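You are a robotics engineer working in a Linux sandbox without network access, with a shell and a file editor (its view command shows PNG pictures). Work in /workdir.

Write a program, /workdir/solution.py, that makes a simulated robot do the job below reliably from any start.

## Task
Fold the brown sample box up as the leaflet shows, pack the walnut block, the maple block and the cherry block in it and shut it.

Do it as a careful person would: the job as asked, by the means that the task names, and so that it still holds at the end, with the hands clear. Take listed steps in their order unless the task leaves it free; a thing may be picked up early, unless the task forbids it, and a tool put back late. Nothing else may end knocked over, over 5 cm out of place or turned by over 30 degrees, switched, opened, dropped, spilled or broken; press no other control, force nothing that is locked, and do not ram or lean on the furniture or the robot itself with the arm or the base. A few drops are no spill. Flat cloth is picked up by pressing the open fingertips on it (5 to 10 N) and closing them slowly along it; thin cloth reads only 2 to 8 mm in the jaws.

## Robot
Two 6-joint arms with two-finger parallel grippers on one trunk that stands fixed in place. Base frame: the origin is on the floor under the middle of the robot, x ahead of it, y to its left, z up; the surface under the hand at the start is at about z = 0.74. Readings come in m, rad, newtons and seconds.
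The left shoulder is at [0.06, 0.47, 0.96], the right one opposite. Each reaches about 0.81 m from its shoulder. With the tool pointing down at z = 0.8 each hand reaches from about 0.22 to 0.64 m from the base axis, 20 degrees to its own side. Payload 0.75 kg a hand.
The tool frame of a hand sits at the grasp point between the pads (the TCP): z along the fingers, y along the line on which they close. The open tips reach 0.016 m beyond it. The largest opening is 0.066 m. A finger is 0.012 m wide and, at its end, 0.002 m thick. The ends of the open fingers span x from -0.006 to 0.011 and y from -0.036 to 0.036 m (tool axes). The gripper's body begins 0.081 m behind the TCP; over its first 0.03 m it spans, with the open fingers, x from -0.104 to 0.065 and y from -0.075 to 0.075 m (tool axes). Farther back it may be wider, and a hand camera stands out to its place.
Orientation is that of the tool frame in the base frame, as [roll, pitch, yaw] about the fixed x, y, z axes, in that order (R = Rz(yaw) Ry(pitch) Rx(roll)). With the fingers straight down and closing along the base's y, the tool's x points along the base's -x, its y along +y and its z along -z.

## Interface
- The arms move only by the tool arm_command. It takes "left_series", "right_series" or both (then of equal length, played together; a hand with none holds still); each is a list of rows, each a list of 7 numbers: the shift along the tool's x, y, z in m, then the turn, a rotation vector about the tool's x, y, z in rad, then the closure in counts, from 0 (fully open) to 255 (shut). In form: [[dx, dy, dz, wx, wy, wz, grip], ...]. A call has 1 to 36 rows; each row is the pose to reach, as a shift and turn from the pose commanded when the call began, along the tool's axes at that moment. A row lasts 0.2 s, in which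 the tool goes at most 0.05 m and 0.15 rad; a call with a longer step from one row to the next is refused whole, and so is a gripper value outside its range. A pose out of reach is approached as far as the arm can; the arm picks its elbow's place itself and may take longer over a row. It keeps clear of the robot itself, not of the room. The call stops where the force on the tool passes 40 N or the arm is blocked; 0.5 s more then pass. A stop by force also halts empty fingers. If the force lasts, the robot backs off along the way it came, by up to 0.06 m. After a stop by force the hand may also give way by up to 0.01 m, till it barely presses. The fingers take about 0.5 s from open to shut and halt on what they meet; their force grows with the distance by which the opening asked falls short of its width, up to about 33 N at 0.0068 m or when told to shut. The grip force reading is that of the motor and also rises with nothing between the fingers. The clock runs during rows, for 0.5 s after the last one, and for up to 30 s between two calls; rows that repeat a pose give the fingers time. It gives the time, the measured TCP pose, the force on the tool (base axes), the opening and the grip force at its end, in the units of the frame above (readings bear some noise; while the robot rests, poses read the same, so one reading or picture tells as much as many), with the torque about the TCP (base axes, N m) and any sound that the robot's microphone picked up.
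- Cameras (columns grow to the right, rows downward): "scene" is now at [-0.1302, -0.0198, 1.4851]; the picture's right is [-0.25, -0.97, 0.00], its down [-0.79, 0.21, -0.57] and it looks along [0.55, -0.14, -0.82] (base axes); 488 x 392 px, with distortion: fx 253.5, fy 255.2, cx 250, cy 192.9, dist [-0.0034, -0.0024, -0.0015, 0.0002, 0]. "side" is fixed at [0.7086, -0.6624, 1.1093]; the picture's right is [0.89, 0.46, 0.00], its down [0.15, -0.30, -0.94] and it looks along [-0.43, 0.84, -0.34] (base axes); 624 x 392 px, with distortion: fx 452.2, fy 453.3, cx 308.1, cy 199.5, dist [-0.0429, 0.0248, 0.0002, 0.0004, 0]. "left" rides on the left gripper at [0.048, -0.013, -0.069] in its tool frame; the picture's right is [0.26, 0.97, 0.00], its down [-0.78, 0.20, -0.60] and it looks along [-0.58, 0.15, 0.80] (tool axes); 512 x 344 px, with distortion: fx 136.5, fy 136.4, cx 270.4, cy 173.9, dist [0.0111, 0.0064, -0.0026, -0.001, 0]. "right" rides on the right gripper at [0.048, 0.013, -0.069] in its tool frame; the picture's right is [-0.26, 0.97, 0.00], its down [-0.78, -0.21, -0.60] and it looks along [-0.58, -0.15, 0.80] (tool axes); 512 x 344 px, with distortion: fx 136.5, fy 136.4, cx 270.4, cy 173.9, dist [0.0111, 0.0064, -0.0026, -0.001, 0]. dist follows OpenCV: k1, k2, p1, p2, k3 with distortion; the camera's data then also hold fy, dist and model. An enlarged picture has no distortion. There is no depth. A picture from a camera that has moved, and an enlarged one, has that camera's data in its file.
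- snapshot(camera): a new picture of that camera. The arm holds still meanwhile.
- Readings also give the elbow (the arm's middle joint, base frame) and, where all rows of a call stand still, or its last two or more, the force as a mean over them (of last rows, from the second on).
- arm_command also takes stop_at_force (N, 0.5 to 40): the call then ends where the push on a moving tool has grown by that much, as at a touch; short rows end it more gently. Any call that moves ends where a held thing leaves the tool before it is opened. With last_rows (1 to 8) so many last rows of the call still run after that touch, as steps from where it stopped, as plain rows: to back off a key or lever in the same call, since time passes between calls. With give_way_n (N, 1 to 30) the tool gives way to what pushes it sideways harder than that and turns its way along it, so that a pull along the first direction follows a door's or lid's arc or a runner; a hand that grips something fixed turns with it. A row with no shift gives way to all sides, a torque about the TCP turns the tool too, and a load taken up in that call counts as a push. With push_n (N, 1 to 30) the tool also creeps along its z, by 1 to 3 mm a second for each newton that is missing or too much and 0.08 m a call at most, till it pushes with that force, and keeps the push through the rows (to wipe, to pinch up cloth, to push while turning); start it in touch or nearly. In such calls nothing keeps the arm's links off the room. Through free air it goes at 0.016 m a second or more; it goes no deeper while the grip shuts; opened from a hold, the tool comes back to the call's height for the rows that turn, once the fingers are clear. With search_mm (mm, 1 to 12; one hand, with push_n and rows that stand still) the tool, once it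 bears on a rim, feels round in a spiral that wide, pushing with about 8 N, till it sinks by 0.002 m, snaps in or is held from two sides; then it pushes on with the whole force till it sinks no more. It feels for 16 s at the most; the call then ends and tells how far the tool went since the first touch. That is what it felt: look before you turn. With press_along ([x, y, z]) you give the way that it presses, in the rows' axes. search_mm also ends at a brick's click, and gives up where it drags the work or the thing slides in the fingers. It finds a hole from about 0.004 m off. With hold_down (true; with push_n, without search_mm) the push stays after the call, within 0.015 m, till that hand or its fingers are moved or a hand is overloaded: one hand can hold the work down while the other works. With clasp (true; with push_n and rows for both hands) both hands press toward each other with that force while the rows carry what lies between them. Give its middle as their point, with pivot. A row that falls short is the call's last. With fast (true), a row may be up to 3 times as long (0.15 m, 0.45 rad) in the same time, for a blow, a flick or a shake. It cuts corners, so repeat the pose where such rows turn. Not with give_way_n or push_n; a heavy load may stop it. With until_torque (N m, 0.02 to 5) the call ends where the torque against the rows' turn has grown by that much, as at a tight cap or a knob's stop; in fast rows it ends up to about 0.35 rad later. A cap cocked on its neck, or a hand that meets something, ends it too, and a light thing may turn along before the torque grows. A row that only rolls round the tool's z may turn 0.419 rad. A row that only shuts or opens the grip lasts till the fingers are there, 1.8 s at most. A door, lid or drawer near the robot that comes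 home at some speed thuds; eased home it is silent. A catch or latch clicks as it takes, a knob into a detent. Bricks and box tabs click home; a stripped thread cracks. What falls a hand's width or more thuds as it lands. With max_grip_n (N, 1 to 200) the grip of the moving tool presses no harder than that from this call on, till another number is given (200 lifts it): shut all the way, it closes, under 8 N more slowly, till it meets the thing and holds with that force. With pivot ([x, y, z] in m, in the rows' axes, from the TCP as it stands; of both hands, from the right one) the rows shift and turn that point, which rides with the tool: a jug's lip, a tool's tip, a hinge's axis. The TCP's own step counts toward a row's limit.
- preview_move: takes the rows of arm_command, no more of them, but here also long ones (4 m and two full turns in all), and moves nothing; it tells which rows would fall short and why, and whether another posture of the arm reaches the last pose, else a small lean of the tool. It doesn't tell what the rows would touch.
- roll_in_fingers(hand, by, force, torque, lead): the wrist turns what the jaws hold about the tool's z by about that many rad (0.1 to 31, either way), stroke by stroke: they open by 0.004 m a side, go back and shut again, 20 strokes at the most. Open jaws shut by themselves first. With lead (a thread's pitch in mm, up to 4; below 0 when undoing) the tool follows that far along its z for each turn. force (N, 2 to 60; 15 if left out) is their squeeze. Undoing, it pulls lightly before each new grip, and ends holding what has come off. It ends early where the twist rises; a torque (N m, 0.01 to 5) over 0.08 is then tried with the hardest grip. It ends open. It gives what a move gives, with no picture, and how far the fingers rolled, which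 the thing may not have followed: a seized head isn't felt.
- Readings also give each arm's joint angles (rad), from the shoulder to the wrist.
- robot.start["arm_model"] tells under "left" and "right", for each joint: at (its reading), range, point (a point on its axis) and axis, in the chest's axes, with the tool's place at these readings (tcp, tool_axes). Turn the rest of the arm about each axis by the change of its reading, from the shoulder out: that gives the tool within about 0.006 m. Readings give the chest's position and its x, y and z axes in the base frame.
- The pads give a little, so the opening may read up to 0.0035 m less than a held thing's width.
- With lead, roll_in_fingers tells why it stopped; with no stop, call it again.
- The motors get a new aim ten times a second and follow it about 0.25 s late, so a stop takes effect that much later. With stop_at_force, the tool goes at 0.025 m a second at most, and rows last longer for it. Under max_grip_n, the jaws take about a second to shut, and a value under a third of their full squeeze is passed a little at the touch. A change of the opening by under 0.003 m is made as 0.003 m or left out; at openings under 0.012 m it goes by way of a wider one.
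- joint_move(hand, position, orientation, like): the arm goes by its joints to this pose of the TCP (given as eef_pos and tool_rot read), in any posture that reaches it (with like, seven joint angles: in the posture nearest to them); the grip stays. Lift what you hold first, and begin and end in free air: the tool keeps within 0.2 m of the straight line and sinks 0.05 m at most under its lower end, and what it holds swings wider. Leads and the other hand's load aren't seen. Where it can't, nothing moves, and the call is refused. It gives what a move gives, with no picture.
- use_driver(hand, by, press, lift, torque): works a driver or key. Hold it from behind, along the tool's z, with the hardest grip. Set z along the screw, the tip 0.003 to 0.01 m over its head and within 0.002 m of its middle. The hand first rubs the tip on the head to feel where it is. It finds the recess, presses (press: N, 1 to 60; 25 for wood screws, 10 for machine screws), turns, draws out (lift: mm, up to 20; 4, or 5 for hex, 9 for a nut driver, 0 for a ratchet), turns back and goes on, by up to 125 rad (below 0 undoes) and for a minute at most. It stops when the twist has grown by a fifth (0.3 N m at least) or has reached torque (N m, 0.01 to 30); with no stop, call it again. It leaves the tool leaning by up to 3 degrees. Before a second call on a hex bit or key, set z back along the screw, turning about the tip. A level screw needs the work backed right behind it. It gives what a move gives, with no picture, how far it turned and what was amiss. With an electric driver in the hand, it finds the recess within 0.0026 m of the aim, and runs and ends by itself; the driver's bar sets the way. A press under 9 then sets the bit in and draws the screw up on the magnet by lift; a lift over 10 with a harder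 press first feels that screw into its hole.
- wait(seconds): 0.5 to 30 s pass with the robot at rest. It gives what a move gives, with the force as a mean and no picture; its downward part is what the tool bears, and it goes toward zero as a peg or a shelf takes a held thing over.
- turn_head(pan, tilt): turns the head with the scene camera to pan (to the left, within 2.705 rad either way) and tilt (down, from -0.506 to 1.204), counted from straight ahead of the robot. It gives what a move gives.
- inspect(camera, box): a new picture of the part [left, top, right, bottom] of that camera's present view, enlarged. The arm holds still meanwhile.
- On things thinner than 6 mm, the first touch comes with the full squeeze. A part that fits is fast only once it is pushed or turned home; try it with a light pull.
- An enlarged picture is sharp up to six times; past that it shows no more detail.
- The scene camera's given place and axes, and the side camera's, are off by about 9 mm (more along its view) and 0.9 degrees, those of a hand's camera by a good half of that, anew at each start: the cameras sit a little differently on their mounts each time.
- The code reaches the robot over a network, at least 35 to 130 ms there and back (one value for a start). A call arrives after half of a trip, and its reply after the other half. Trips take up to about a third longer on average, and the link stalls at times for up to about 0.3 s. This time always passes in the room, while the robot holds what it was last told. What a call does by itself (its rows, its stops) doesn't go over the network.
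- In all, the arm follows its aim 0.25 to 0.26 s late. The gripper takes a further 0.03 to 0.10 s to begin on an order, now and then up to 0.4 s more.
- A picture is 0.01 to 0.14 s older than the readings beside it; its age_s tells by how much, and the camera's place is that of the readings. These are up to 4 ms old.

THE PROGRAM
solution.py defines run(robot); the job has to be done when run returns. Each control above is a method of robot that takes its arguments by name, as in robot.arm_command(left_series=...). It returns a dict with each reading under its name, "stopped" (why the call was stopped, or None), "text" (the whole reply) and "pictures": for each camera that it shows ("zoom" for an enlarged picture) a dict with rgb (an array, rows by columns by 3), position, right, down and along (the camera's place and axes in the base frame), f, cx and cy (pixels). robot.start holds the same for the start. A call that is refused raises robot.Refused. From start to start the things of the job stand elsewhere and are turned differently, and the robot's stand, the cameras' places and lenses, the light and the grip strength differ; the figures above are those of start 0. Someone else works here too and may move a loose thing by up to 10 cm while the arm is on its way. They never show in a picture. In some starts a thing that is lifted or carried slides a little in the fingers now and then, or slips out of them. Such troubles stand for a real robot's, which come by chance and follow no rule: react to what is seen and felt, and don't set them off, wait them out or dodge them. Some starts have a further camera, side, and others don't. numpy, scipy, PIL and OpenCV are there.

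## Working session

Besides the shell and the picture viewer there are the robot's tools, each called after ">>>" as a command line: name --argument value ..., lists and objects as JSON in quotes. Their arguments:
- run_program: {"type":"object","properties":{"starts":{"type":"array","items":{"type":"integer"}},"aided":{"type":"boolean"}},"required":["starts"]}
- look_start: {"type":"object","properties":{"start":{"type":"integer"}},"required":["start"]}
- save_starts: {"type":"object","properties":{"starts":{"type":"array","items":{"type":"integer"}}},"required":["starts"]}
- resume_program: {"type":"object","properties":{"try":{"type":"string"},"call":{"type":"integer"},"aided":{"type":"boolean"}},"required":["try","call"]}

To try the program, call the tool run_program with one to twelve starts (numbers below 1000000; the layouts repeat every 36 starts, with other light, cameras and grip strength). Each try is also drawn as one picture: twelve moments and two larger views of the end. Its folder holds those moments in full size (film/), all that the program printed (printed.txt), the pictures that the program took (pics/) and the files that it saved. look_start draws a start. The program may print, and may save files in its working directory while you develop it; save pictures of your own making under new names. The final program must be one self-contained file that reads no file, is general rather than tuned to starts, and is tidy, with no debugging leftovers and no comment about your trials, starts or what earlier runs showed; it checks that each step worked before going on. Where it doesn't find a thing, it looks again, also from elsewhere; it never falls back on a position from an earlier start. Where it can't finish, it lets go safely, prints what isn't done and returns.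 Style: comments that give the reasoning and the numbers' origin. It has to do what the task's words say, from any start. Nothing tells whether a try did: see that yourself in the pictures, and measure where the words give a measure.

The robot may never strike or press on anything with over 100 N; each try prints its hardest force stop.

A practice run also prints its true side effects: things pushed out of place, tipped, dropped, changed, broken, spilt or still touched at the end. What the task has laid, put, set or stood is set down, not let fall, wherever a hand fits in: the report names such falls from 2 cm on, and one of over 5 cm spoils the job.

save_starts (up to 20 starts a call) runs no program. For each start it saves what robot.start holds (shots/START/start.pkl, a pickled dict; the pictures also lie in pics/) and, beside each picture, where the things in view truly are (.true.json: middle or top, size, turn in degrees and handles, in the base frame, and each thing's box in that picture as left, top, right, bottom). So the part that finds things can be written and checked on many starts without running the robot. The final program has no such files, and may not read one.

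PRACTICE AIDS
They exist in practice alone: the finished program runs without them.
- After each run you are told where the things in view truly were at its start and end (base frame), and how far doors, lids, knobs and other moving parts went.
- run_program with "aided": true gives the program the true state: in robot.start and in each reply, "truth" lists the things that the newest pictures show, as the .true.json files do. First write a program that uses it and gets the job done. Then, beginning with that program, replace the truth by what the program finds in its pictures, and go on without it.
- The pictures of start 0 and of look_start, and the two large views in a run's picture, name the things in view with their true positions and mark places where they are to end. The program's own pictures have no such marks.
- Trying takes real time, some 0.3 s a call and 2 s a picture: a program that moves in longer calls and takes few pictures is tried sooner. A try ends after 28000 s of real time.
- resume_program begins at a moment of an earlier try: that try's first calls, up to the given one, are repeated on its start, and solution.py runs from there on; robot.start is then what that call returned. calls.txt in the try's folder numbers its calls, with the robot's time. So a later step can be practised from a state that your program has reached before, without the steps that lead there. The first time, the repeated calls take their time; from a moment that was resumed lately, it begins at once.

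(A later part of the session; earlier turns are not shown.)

View /workdir/m.png

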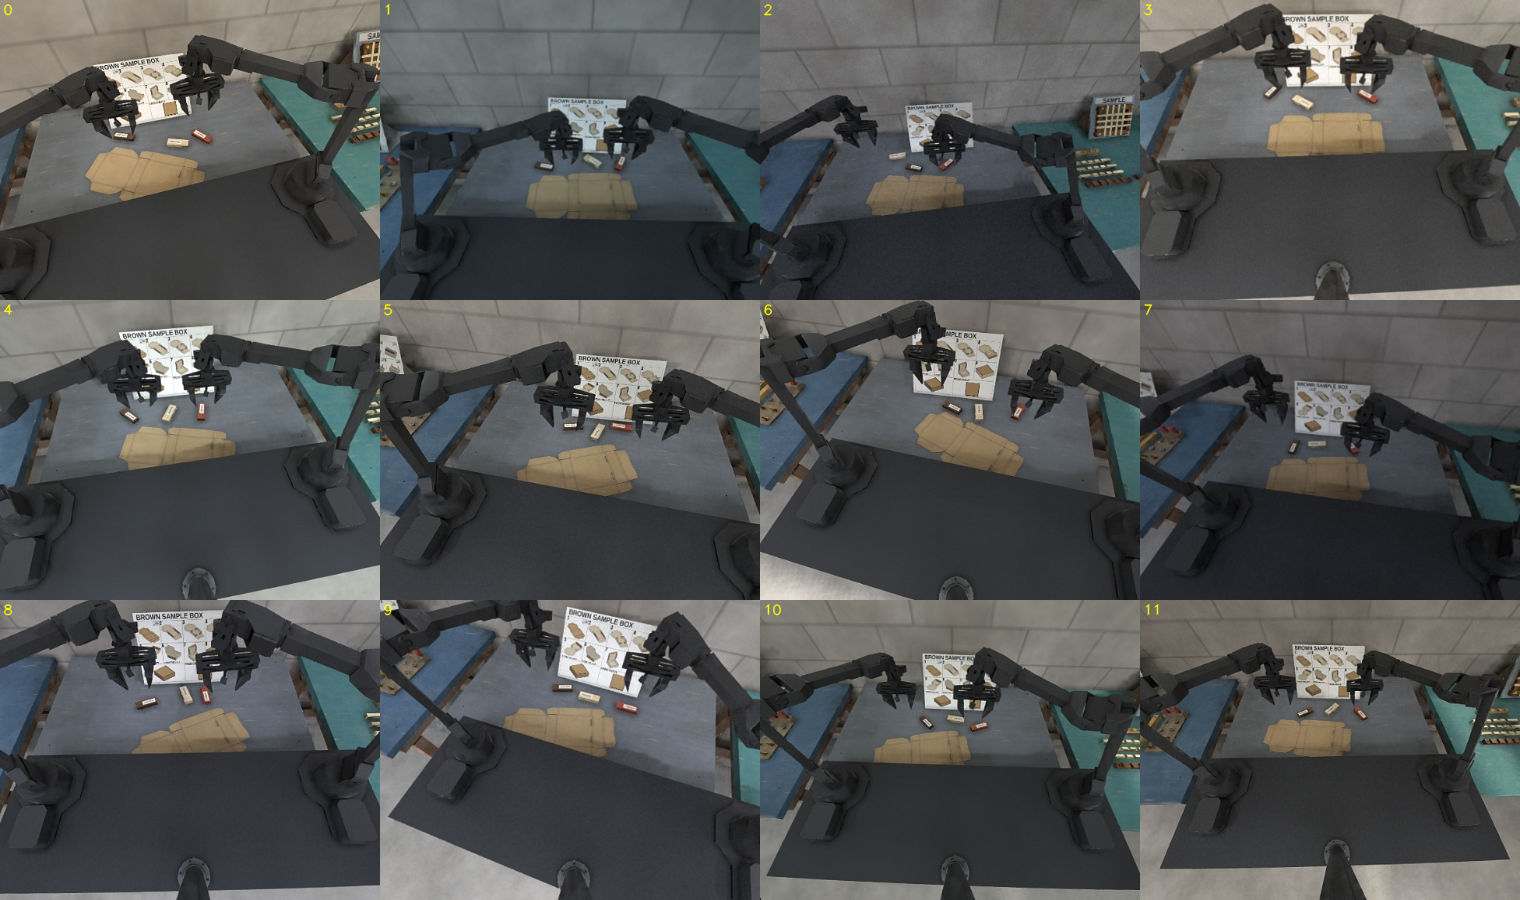

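```bash
cd /workdir; ls; ls src dev runs; wc -l src/* dev/*.py
```

```text
dev
m.png
m2.png
pics
runs
shots
solution.py
src
start0
dev:
an1.py
an2.py
an3.py
an4.py
an5.py
b0.py
base0.py
cal_exp.py
e1.py
e2.py
e3.py
e4.py
e5.py
e6.py
e7.py
e8.py
e9.py
exp_base.py
flat0.py
kin0.py
lib1.py
mk.sh
mont.py
prim.py
rect.py

runs:
002_start0
003_start0
004_start1
005_start1
006_start1
007_start1
007_start7
008_start1
009_start1
010_start1
011_start1
012_start1
013_start1
014_start1
015_start1
016_start1
017_start1
018_start1
019_start1
020_start1
021_start1
022_start1
023_start1
024_start1

src:
a_core.py
b_vision0.py
z_dev.py
   305 src/a_core.py
   159 src/b_vision0.py
    36 src/z_dev.py
    58 dev/an1.py
    34 dev/an2.py
    15 dev/an3.py
    15 dev/an4.py
    13 dev/an5.py
   105 dev/b0.py
    66 dev/base0.py
    29 dev/cal_exp.py
    27 dev/e1.py
    13 dev/e2.py
    21 dev/e3.py
    10 dev/e4.py
    14 dev/e5.py
    28 dev/e6.py
    27 dev/e7.py
    29 dev/e8.py
    15 dev/e9.py
    73 dev/exp_base.py
    60 dev/flat0.py
    39 dev/kin0.py
   710 dev/lib1.py
    11 dev/mont.py
   108 dev/prim.py
    22 dev/rect.py
  2042 total
```

```bash
cd /workdir; cat src/a_core.py
```

```text
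import itertools

import cv2
import numpy as np
from scipy.optimize import least_squares
from scipy.spatial import ConvexHull, cKDTree
from scipy.spatial.transform import Rotation

MM = 1e-3
TABLE = 0.74


class Trouble(Exception):
    """A step has failed and cannot be put right."""


# ---------------------------------------------------------------- geometry

def unit(v):
    v = np.asarray(v, float)
    return v / (np.linalg.norm(v, axis=-1, keepdims=True) + 1e-12)


def rot(vector):
    return cv2.Rodrigues(np.asarray(vector, float))[0]


def rotvec(R):
    return Rotation.from_matrix(R).as_rotvec()


def rot_y(a):
    c, s = np.cos(a), np.sin(a)
    return np.array([[c, 0, s], [0, 1, 0], [-s, 0, c]])


def rot_z(a):
    c, s = np.cos(a), np.sin(a)
    return np.array([[c, -s, 0], [s, c, 0], [0, 0, 1]])


def pose(p=(0, 0, 0), R=np.eye(3)):
    T = np.eye(4)
    T[:3, :3], T[:3, 3] = R, p
    return T


def inverse(T):
    return pose(-T[:3, :3].T @ T[:3, 3], T[:3, :3].T)


def twist(x):
    return pose(x[:3], rot(x[3:]))


def untwist(T):
    return np.r_[T[:3, 3], rotvec(T[:3, :3])]


def apply(T, points):
    return np.asarray(points) @ T[:3, :3].T + T[:3, 3]


def moved(T, shift):
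    return pose(T[:3, 3] + shift, T[:3, :3])


def blend(A, B, s):
    return pose(A[:3, 3] * (1 - s) + B[:3, 3] * s, A[:3, :3] @ rot(s * rotvec(A[:3, :3].T @ B[:3, :3])))


def apart(A, B):
    """Distance and angle between two poses."""
    return np.linalg.norm(A[:3, 3] - B[:3, 3]), np.linalg.norm(rotvec(A[:3, :3].T @ B[:3, :3]))


def wrap(a, period=2 * np.pi):
    return (a + period / 2) % period - period / 2


def heading(degrees):
    return np.array([np.cos(np.radians(degrees)), np.sin(np.radians(degrees)), 0])


def lean(toward, by, jaws):
    """Tool axes of a hand that points down, is turned by `jaws` from its start
    orientation and then leans its body `by` toward a heading (all in degrees)."""
    return rot(np.radians(by) * heading(toward + 90)) @ rot_z(np.radians(jaws)) @ rot_y(np.pi)


# ---------------------------------------------------------------- the arms

# Link lengths and joint ranges are those of robot.start["arm_model"].
UPPER_ARM, FOREARM, WRIST_TO_TCP = np.array([0.0596, 0, 0.3]), 0.3, 0.1998
JOINT_LOW = np.array([-3.054, -1.815, 0.035, -3.054, -1.833, -3.054])
JOINT_HIGH = np.array([3.054, 1.222, 3.107, 3.054, 2.199, 3.054])
# All plans place the middle of the fingertips, which lies here in the tool frame.
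TIP = pose([0.0025, 0, 0.016])
OPEN = 0.066
# N m per rad of the joints' servos, from their sag under the arm's weight.
STIFFNESS = np.array([210, 280, 350, 80, 100, 30])


class Arm:
    """One arm: its kinematics, its calibration and a model of its soft joints."""

    def __init__(self, name):
        self.name = name
        self.sign = -1 if name == "left" else 1
        self.shoulder = np.array([0.06, -0.47 * self.sign, 0.96])
        self.offsets, self.shift, self.mount = np.zeros(6), np.zeros(3), np.eye(4)
        self.q = self.aim = self.goal = None
        self.width = self.opening = OPEN
        # A joint comes to rest short of its aim by sag + friction * (way it moved).
        # Both grow with the load: columns are 1 and the weight's torque.
        self.sag = np.array([[0, 0], [6, 2.8], [6, 0], [0, 6], [0, 10], [0, 0]]) * 1e-3
        self.friction = np.array([[2.5, 0], [12.5, 1], [9, 0], [5, 0], [5, 0], [3, 0]]) * 1e-3
        self.rests = []

    def chain(self, q):
        """TCP pose, Jacobian and (shoulder, elbow, wrist) of the ideal arm."""
        s = self.sign
        R0 = rot_z(s * q[0])
        R1 = R0 @ rot_y(q[1])
        R2 = R1 @ rot_y(q[2])
        R4 = R2 @ rot_z(s * q[3]) @ rot_y(q[4])
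        R5 = R4 @ rot_z(s * q[5])
        elbow = self.shoulder + R1 @ UPPER_ARM
        wrist = elbow + R2[:, 2] * FOREARM
        tcp = wrist + R5[:, 2] * WRIST_TO_TCP
        axes = np.array([s * R0[:, 2], R1[:, 1], R2[:, 1], s * R2[:, 2], R4[:, 1], s * R5[:, 2]])
        points = np.array([self.shoulder, self.shoulder, elbow, wrist, wrist, wrist])
        return pose(tcp, R5), np.vstack([np.cross(axes, tcp - points).T, axes.T]), points[1:4]

    def tip(self, q=None):
        """Where the fingertips truly are at these joint readings."""
        return moved(self.chain((self.q if q is None else q) + self.offsets)[0], self.shift) @ TIP

    def joints_for(self, tip, near=None):
        """The joint readings that put the fingertips there, or None if there are none."""
        T = moved(tip, -self.shift) @ inverse(TIP)
        wrist = T[:3, 3] - WRIST_TO_TCP * T[:3, 2] - self.shoulder
        out, upper = np.hypot(*wrist[:2]), np.linalg.norm(UPPER_ARM)
        cosine = (wrist @ wrist - upper ** 2 - FOREARM ** 2) / (2 * upper * FOREARM)
        if abs(cosine) > 1:
            return None
        swing, bend, crank = np.arctan2(wrist[1], wrist[0]), np.arccos(cosine), np.arctan2(*UPPER_ARM[::2])
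        rise = np.arctan2(out, wrist[2]) - np.arctan2(FOREARM * np.sin(bend), upper + FOREARM * cosine)
        M = (rot_z(swing) @ rot_y(rise + bend)).T @ T[:3, :3]
        s = self.sign
        options = [np.array([s * swing, rise - crank, bend + crank, s * np.arctan2(f * M[1, 2], f * M[0, 2]),
                             f * np.arccos(np.clip(M[2, 2], -1, 1)), s * np.arctan2(f * M[2, 1], -f * M[2, 0])])
                   - self.offsets for f in (1, -1)]
        q = options[0] if near is None else min(options, key=lambda o: np.abs(o - near).sum())
        return q if (q > JOINT_LOW + 0.03).all() and (q < JOINT_HIGH - 0.03).all() else None

    def load(self, q):
        """Rows of (1, torque of the arm's weight) for each joint; the masses are estimates."""
        T, J, (shoulder, elbow, wrist) = self.chain(q)
        masses = np.array([0.8, 0.73, 0.11, 0.6])
        centres = np.array([shoulder + 0.7 * (elbow - shoulder), elbow + 0.63 * (wrist - elbow),
                            wrist + 0.04 * T[:3, 2], wrist + 0.11 * T[:3, 2] - 0.015 * T[:3, 0]])
        torque = np.zeros(6)
        for j, (point, first) in enumerate([(shoulder, 0), (elbow, 1), (wrist, 2), (wrist, 2), (wrist, 3)], 1):
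            torque[j] = J[3:, j] @ np.cross(masses[first:] @ (centres[first:] - point), [0, 0, -9.81])
        return np.column_stack([np.ones(6), torque])

    def play(self, q):
        """Sag and half the width of the friction's dead band at this posture."""
        load = self.load(q)
        return (self.sag * load).sum(1), (self.friction * np.abs(load)).sum(1)

    def learn(self, way):
        """Take in where the joints came to rest after a free move, and refit sag and friction."""
        sag, friction = self.play(self.q)
        self.rests.append((self.q - self.aim, way, self.load(self.q)))
        errors, ways, loads = (np.array(x) for x in zip(*self.rests[-40:]))
        for j in range(6):
            rows = np.abs(ways[:, j]) > 0.99
            load, w = loads[rows, j], ways[rows, j]
            left = errors[rows, j] - load @ self.sag[j] + w * (np.abs(load) @ self.friction[j])
            A = np.column_stack([np.ones(len(w)), -w])
            change = np.linalg.solve(A.T @ A + 1.5 * np.eye(2), A.T @ left)
            self.sag[j, 0] += change[0]
            self.friction[j, 0] = max(self.friction[j, 0] + change[1], 1e-3)

    def read(self, reply):
        q = np.delete(reply[self.name + "_joint angles"], 2)
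        T, J, _ = self.chain(q)
        # The position is read ten times as finely as the angles, so it refines them.
        self.q = q + np.linalg.pinv(J[:3]) @ (reply[self.name + "_eef_pos"] - T[:3, 3])
        self.width = reply[self.name + "_gripper_width"]
        self.force = np.array(reply[self.name + "_ft_force"])

    def aims(self, postures, pushes):
        """The aims that take the joints through these postures, pushing with these forces."""
        way, last, aims = self.way, self.planned, []
        for q, push in zip(postures, pushes):
            # A joint counts as having turned round after 3 mrad; less would only chatter.
            way = np.clip(way + (q - last) / 0.0015, -1, 1)
            sag, friction = self.play(q)
            torque = self.chain(q)[1][:3].T @ push
            aims.append(np.clip(q - sag + friction * way + torque / STIFFNESS, JOINT_LOW + 0.004, JOINT_HIGH - 0.004))
            last = q
        return aims, way


class Point:
    """A waypoint: fingertip pose, jaw opening, push in N, and the step per 0.2 s row on the way to it."""

    def __init__(self, tip, opening=None, push=(0, 0, 0), step=0.02, dwell=0, by_joints=False):
        self.tip, self.opening, self.push = tip, opening, np.array(push, float)
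        self.step, self.dwell, self.by_joints = step, dwell, by_joints


class Body:
    """The robot's two arms, moved along waypoints in true coordinates."""

    def __init__(self, robot):
        self.robot = robot
        self.left, self.right = self.arms = Arm("left"), Arm("right")
        self.heard = ""
        self.read(robot.start)
        for arm in self.arms:
            self.take_up(arm)

    def read(self, reply):
        self.reply = reply
        for arm in self.arms:
            arm.read(reply)

    @staticmethod
    def rows(arm, points):
        """Posture, opening and push for each row of a path that begins where the arm is."""
        q, opening, push, rows = arm.planned, arm.opening, arm.push, []
        for point in points:
            start, q_start = arm.tip(q), q
            distance, angle = apart(start, point.tip)
            # Turning about the tips swings the wrist, 0.2 m up, so it counts as a way too.
            count = max(distance / point.step, angle / min(0.11, point.step / 0.1), 1)
            if point.by_joints:
                q_end = arm.joints_for(point.tip)
                if q_end is None:
                    raise Trouble(f"the {arm.name} hand cannot reach {point.tip[:3, 3].round(3)}")
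                count = max(count, np.abs(q_end - q).max() / 0.13)
            count = int(np.ceil(count))
            new_opening = opening if point.opening is None else point.opening
            for s in np.arange(1, count + 1) / count:
                new = q_start + s * (q_end - q_start) if point.by_joints else arm.joints_for(blend(start, point.tip, s), q)
                if new is None or np.abs(new - q).max() > 1:
                    raise Trouble(f"the {arm.name} hand cannot go straight to {point.tip[:3, 3].round(3)}")
                q = new
                rows.append((q, opening + s * (new_opening - opening), push + s * (point.push - push)))
            opening, push = new_opening, point.push
            rows += rows[-1:] * point.dwell
        return rows

    def move(self, paths, learn=False, **options):
        """Play the paths ({arm: waypoints}) together; returns why they were stopped, or None."""
        plans, ways = {}, {}
        for arm, points in paths.items():
            postures, openings, pushes = zip(*self.rows(arm, points))
            aims, ways[arm] = arm.aims(postures, pushes)
            plan, last = [], arm.aim
            for aim, opening in zip(aims, openings):
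                # Crossing the dead band may make a row longer than is allowed: split it.
                distance, angle = apart(arm.chain(last)[0], arm.chain(aim)[0])
                parts = int(max(distance / 0.047, angle / 0.14)) + 1
                plan += [(last + (aim - last) * (k + 1) / parts, opening) for k in range(parts)]
                last = aim
            plans[arm], arm.push, arm.planned, arm.way = plan, pushes[-1], postures[-1], ways[arm]
        length = max(map(len, plans.values()))
        for first in range(0, length, 36):
            series = {}
            for arm, plan in plans.items():
                part = (plan + plan[-1:] * length)[first:min(first + 36, length)]
                back = inverse(arm.chain(arm.aim)[0])
                series[arm.name + "_series"] = [
                    untwist(back @ arm.chain(aim)[0]).tolist() + [int(round(255 * (1 - opening / OPEN)))]
                    for aim, opening in part]
                arm.aim, arm.opening = part[-1]
            self.read(self.robot.arm_command(**series, **options))
            self.heard += self.reply["text"]
            short = "out of reach" in self.reply["text"]
            if self.reply["stopped"] or short:
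                for arm in plans:
                    self.take_up(arm)
                return self.reply["stopped"] or "out of reach"
        if learn:
            for arm in plans:
                arm.learn(ways[arm])
        return None

    def take_up(self, arm):
        """After a stop the robot aims at the pose it measured."""
        arm.aim, arm.planned, arm.push, arm.way = arm.q.copy(), arm.q.copy(), np.zeros(3), np.zeros(6)

    def fix_aim(self, arm, tip):
        """Go by joint_move, the one absolute command, after which the arm's aim is known exactly."""
        q = arm.joints_for(tip)
        T = arm.chain(q)[0]
        self.read(self.robot.joint_move(hand=arm.name, position=T[:3, 3].tolist(), like=np.insert(q, 2, 0).tolist(),
                                        orientation=Rotation.from_matrix(T[:3, :3]).as_euler("xyz").tolist()))
        self.take_up(arm)
        arm.aim = q
```

```bash
cd /workdir; cat src/b_vision0.py src/z_dev.py
```

```text
# ---------------------------------------------------------------- pictures

CARD = 3 * MM
OUTLINE = [(0, -176.1), (27.5, -176.1), (29.5, -179), (60.5, -179), (62.5, -176.1), (76, -176.1), (78.6, -127.1),
           (82.5, -127.1), None,
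           (84.2, -127.1), (84.2, -136.7), (114.8, -136.7), (124.7, -116.9), (124.7, -78.6), (126.6, -78.6),
           (126.6, 78.6), (124.7, 78.6), (124.7, 110.3), (114.8, 130.6), (84.2, 130.6), None,
           (77.8, 133.3), (84.2, 134.4), (92.3, 139.8), (102.2, 151.5), (114.4, 172.4), (114.4, 258.4),
           (77.8, 272.4), (77.8, 279.6), (72.7, 280), (61.2, 316), (0, 316), None,
           (26.9, -77), (26.9, -72.4), (63.3, -72.4), (63.3, -77), (26.9, -77)]


def outline_samples():
    points, normals = [], []
    for a, b in zip(OUTLINE[:-1], OUTLINE[1:]):
        if a is None or b is None or np.hypot(*np.subtract(b, a)) < 6:
            continue
        length, t = np.hypot(*np.subtract(b, a)), unit(np.subtract(b, a))
        count = max(1, int((length - 3) / 4))
        for s, side in itertools.product((np.arange(count) + 0.5) / count, (1, -1)):
            p = a + t * (1.5 + s * (length - 3))
            points.append([side * p[0] * MM, p[1] * MM, CARD / 2])
            normals.append([side * t[1], -t[0], 0])
    return np.array(points), np.array(normals)


RIM, RIM_OUT = outline_samples()


def finger_corners(side, width):
    """Corners of a finger's hull in the tip frame."""
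    return np.array([[x * half * MM, side * (width / 2 + y * MM), -back * MM]
                     for back, half, inner, outer in ((0, 6, 0, 2), (16, 11.5, 0, 8), (56, 25, 4, 23), (73, 30, 6, 25), (97, 17, 6, 25))
                     for x in (-1, 1) for y in (inner, outer)])


def sample(image, uv):
    grid = np.asarray(uv, np.float32).reshape(len(uv), -1, 2)
    values = cv2.remap(image, grid[..., 0], grid[..., 1], cv2.INTER_LINEAR, borderMode=cv2.BORDER_REPLICATE)
    return values.reshape(uv.shape[:-1] + image.shape[2:])


class View:
    """A picture and the camera that took it."""

    def __init__(self, picture):
        self.rgb = picture["rgb"].astype(np.float32)
        self.height, self.width = self.rgb.shape[:2]
        self.f = np.array([picture["f"], picture.get("fy", picture["f"])])
        self.centre = np.array([picture["cx"], picture["cy"]])
        self.dist = picture.get("dist")
        u, _, v = np.linalg.svd(np.column_stack([picture["right"], picture["down"], picture["along"]]))
        self.told = self.pose = pose(picture["position"], u @ v)
        self.free = np.ones(self.rgb.shape[:2], np.float32)
        self.warm = cv2.GaussianBlur(self.rgb[..., 0] - self.rgb[..., 2], (0, 0), 0.7)

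    def lens(self, points):
        """Pixels of points given in the camera's frame."""
        xy = points[..., :2] / np.maximum(points[..., 2:], 1e-3)
        if self.dist is not None:
            k1, k2, p1, p2, k3 = self.dist
            x, y = np.moveaxis(np.clip(xy, -4, 4), -1, 0)
            r2 = x * x + y * y
            k = 1 + r2 * (k1 + r2 * (k2 + r2 * k3))
            xy = np.stack([x * k + 2 * p1 * x * y + p2 * (r2 + 2 * x * x), y * k + p1 * (r2 + 2 * y * y) + 2 * p2 * x * y], -1)
        return self.centre + self.f * xy

    def pixels(self, points):
        return self.lens(apply(inverse(self.pose), points))

    def inside(self, uv, margin=3):
        return ((uv > margin) & (uv < [self.width - 1 - margin, self.height - 1 - margin])).all(-1)

    def hide(self, corners, margin):
        """Mark the pixels behind a convex thing as of no use."""
        local = apply(inverse(self.pose), corners)
        i, j = np.triu_indices(len(local), 1)
        dense = np.concatenate([local[i] + s * (local[j] - local[i]) for s in np.linspace(0, 1, 7)])
        dense = dense[dense[:, 2] > 0.004]
        if len(dense) > 2:
            hull = cv2.convexHull(np.clip(self.lens(dense), -3000, 3000).astype(np.int32))
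            cv2.fillConvexPoly(self.free, hull, 0)
            cv2.polylines(self.free, [hull], True, 0, 2 * margin + 1)


def fit_blank(view, X, reaches=(16, 10, 6, 4, 3, 2, 2)):
    """Refine the flat blank's pose X in a camera's frame from the steps from card to table.
    Returns the pose, its information matrix, and the number and share of the rim's points that fit."""
    along = np.cross(RIM_OUT, [0, 0, 1.0])
    for reach in reaches:
        uv = view.lens(apply(X, RIM))
        t = unit(view.lens(apply(X, RIM + 1e-4 * along)) - uv)
        n = np.column_stack([t[:, 1], -t[:, 0]])
        n *= np.sign(((view.lens(apply(X, RIM + 1e-4 * RIM_OUT)) - uv) * n).sum(1))[:, None]
        steps = np.arange(-reach - 1, reach + 1.01, 0.5)
        line = uv[:, None] + n[:, None] * steps[:, None]
        warm = sample(view.warm, line)
        drop = (warm[:, :-2] - warm[:, 2:]) * (sample(view.free, line)[:, 1:-1] > 0.99)
        i, k = np.arange(len(uv)), np.clip(drop.argmax(1), 1, drop.shape[1] - 2)
        a, b, c = drop[i, k - 1], drop[i, k], drop[i, k + 1]
        edge = uv + n * (steps[k + 1] + 0.25 * np.clip((a - c) / np.minimum(a - 2 * b + c, -1e-6), -2, 2))[:, None]
        seen = (apply(X, RIM)[:, 2] > 0.02) & view.inside(uv) & (sample(view.free, uv[:, None])[:, 0] > 0.99)
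        used = seen & (b > 3)
        if used.sum() < 20:
            return X, np.zeros((6, 6)), 0, 0
        for _ in range(4):
            local = apply(X, RIM)
            miss = ((edge - view.lens(local)) * n).sum(1)
            slope = np.column_stack([((view.lens(local + d) - view.lens(local)) * n).sum(1) / 1e-5 for d in 1e-5 * np.eye(3)])
            J = np.hstack([slope, np.cross(local, slope)])
            weight = used / (1 + (miss / max(0.4, reach / 4)) ** 2)
            information = J.T @ (J * weight[:, None])
            damping = np.diag([1e4] * 3 + [1e2] * 3) * (reach / 4) ** 2 * (10 if reach > 5 else 1)
            X = twist(np.linalg.solve(information + damping, J.T @ (weight * miss))) @ X
    good = (used & (np.abs(miss) < 1)).sum()
    return X, information, good, good / seen.sum()


def search_blank(view, X):
    """As fit_blank, from a guess that may be some degrees off: first try turns of the camera."""
    best = []
    for a, b in itertools.product(np.radians(np.arange(-10, 10.1, 1.25)), repeat=2):
        Y = pose(R=rot([a, b, 0])) @ X
        local = apply(Y, RIM)
        uv = view.lens(local)
        n = unit(view.lens(apply(Y, RIM + 1e-4 * RIM_OUT)) - uv)
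        pair = np.stack([uv - 4 * n, uv + 4 * n], 1)
        seen = (local[:, 2] > 0.02) & view.inside(uv) & (sample(view.free, pair).min(1) > 0.99)
        best.append((np.clip(-np.diff(sample(view.warm, pair))[:, 0], -20, 20) @ seen, a, b))
    fits = [fit_blank(view, pose(R=rot([a, b, 0])) @ X) for _, a, b in sorted(best)[-3:] + [(0, 0, 0)]]
    return max(fits, key=lambda fit: fit[2] * fit[3])


def on_table(x, y, yaw, height=CARD / 2):
    return pose([x, y, TABLE + height], rot_z(yaw))


def calibrate(arms, shots, blank):
    """Fit joint offsets, base shift and camera mount of both arms, and the blank's place,
    to shots of (arm, joints, camera in the tip frame as told, blank in the camera, information)."""
    spread = np.r_[np.tile(np.r_[[0.012, 0.012, 0.015, 0.04, 0.04, 0.04], [0.006] * 3, [0.005] * 3, [0.008] * 3], 2), 0.03, 0.03, 0.1]
    floor = np.diag([0.0004 ** 2] * 3 + [0.0015 ** 2] * 3)
    roots = [np.linalg.cholesky(np.linalg.inv(0.4 * np.linalg.inv(s[4] + np.eye(6)) + floor)).T for s in shots]

    def take(x):
        x = x * spread
        for arm, part in zip(arms, (x[:15], x[15:30])):
            arm.offsets, arm.shift, arm.mount = part[:6], part[6:9], twist(part[9:])
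        return on_table(*(blank + x[30:]))

    def misses(x):
        B = take(x)
        return np.concatenate([x] + [root @ untwist(X @ inverse(B) @ arm.tip(q) @ camera @ arm.mount)
                                     for root, (arm, q, camera, X, _) in zip(roots, shots)])

    fit = least_squares(misses, np.zeros(33), method="lm")
    return take(fit.x), np.sqrt((fit.fun[33:].reshape(-1, 6) ** 2).mean(1))


# ---------------------------------------------------------------- dev harness
import pickle, time, os, traceback
np.set_printoptions(precision=3, suppress=True, linewidth=170)
SHORT={'right side':'sF','left side':'sN','right front ear':'feF','left front ear':'feN','right back ear':'beF','left back ear':'beN','front wall':'fw','wall top':'top','inner wall':'in','back wall':'bw','lid':'lid','right lid wing':'wF','left lid wing':'wN','lid flap':'flap'}
class Rec:
    def __init__(s,robot):
        s._r=robot; s.start=robot.start; s.Refused=robot.Refused; s.log=[]; s.truth={}; s.n=0; s.tag=''; s.t0=time.time()
        s._tr(robot.start)
    def _tr(s,r):
        t=r.get('truth')
        if t is None: return
        if isinstance(t,dict): t=t['things']
        s.fresh=set()
        for x in t:
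            k=x['name'].replace('brown sample box ',''); k=SHORT.get(k,k); s.truth[k]=x; s.fresh.add(k)
    def __getattr__(s,k):
        if k.startswith('_'): raise AttributeError(k)
        def f(**a):
            r=getattr(s._r,k)(**a); s.n+=1; s._tr(r)
            s.log.append(dict(call=k,args=a,r=r,tag=s.tag,n=s.n))
            ex=[l for l in r['text'].split('\n') if l and k in('arm_command','wait','joint_move') and not l.startswith(('left_','right_','time','chest','head','left joints','right joints','stops so far'))]
            if ex: print('  !',s.n,s.tag,[x[:200] for x in ex])
            return r
        return f
    def box(s):
        b=s.truth['brown sample box']
        # the pivots give the yaw more finely than the rounded figure
        return on_table(b['centre'][0],b['centre'][1],np.radians(b['yaw']))
    def state(s):
        b=s.truth['brown sample box']
        return '%s yaw %g tilt %g '%(b['centre'],b['yaw'],b.get('tilt',0))+' '.join('%s%s=%.0f'%(k,'' if k in s.fresh else '?',s.truth[k]['now']) for k in SHORT.values() if k in s.truth and abs(s.truth[k]['now'])>0.6)
    def save(s,**kw):
        pickle.dump(dict(start=s.start,log=s.log,**kw),open('log.pkl','wb'))
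        print('real s',round(time.time()-s.t0),'calls',s.n)
```

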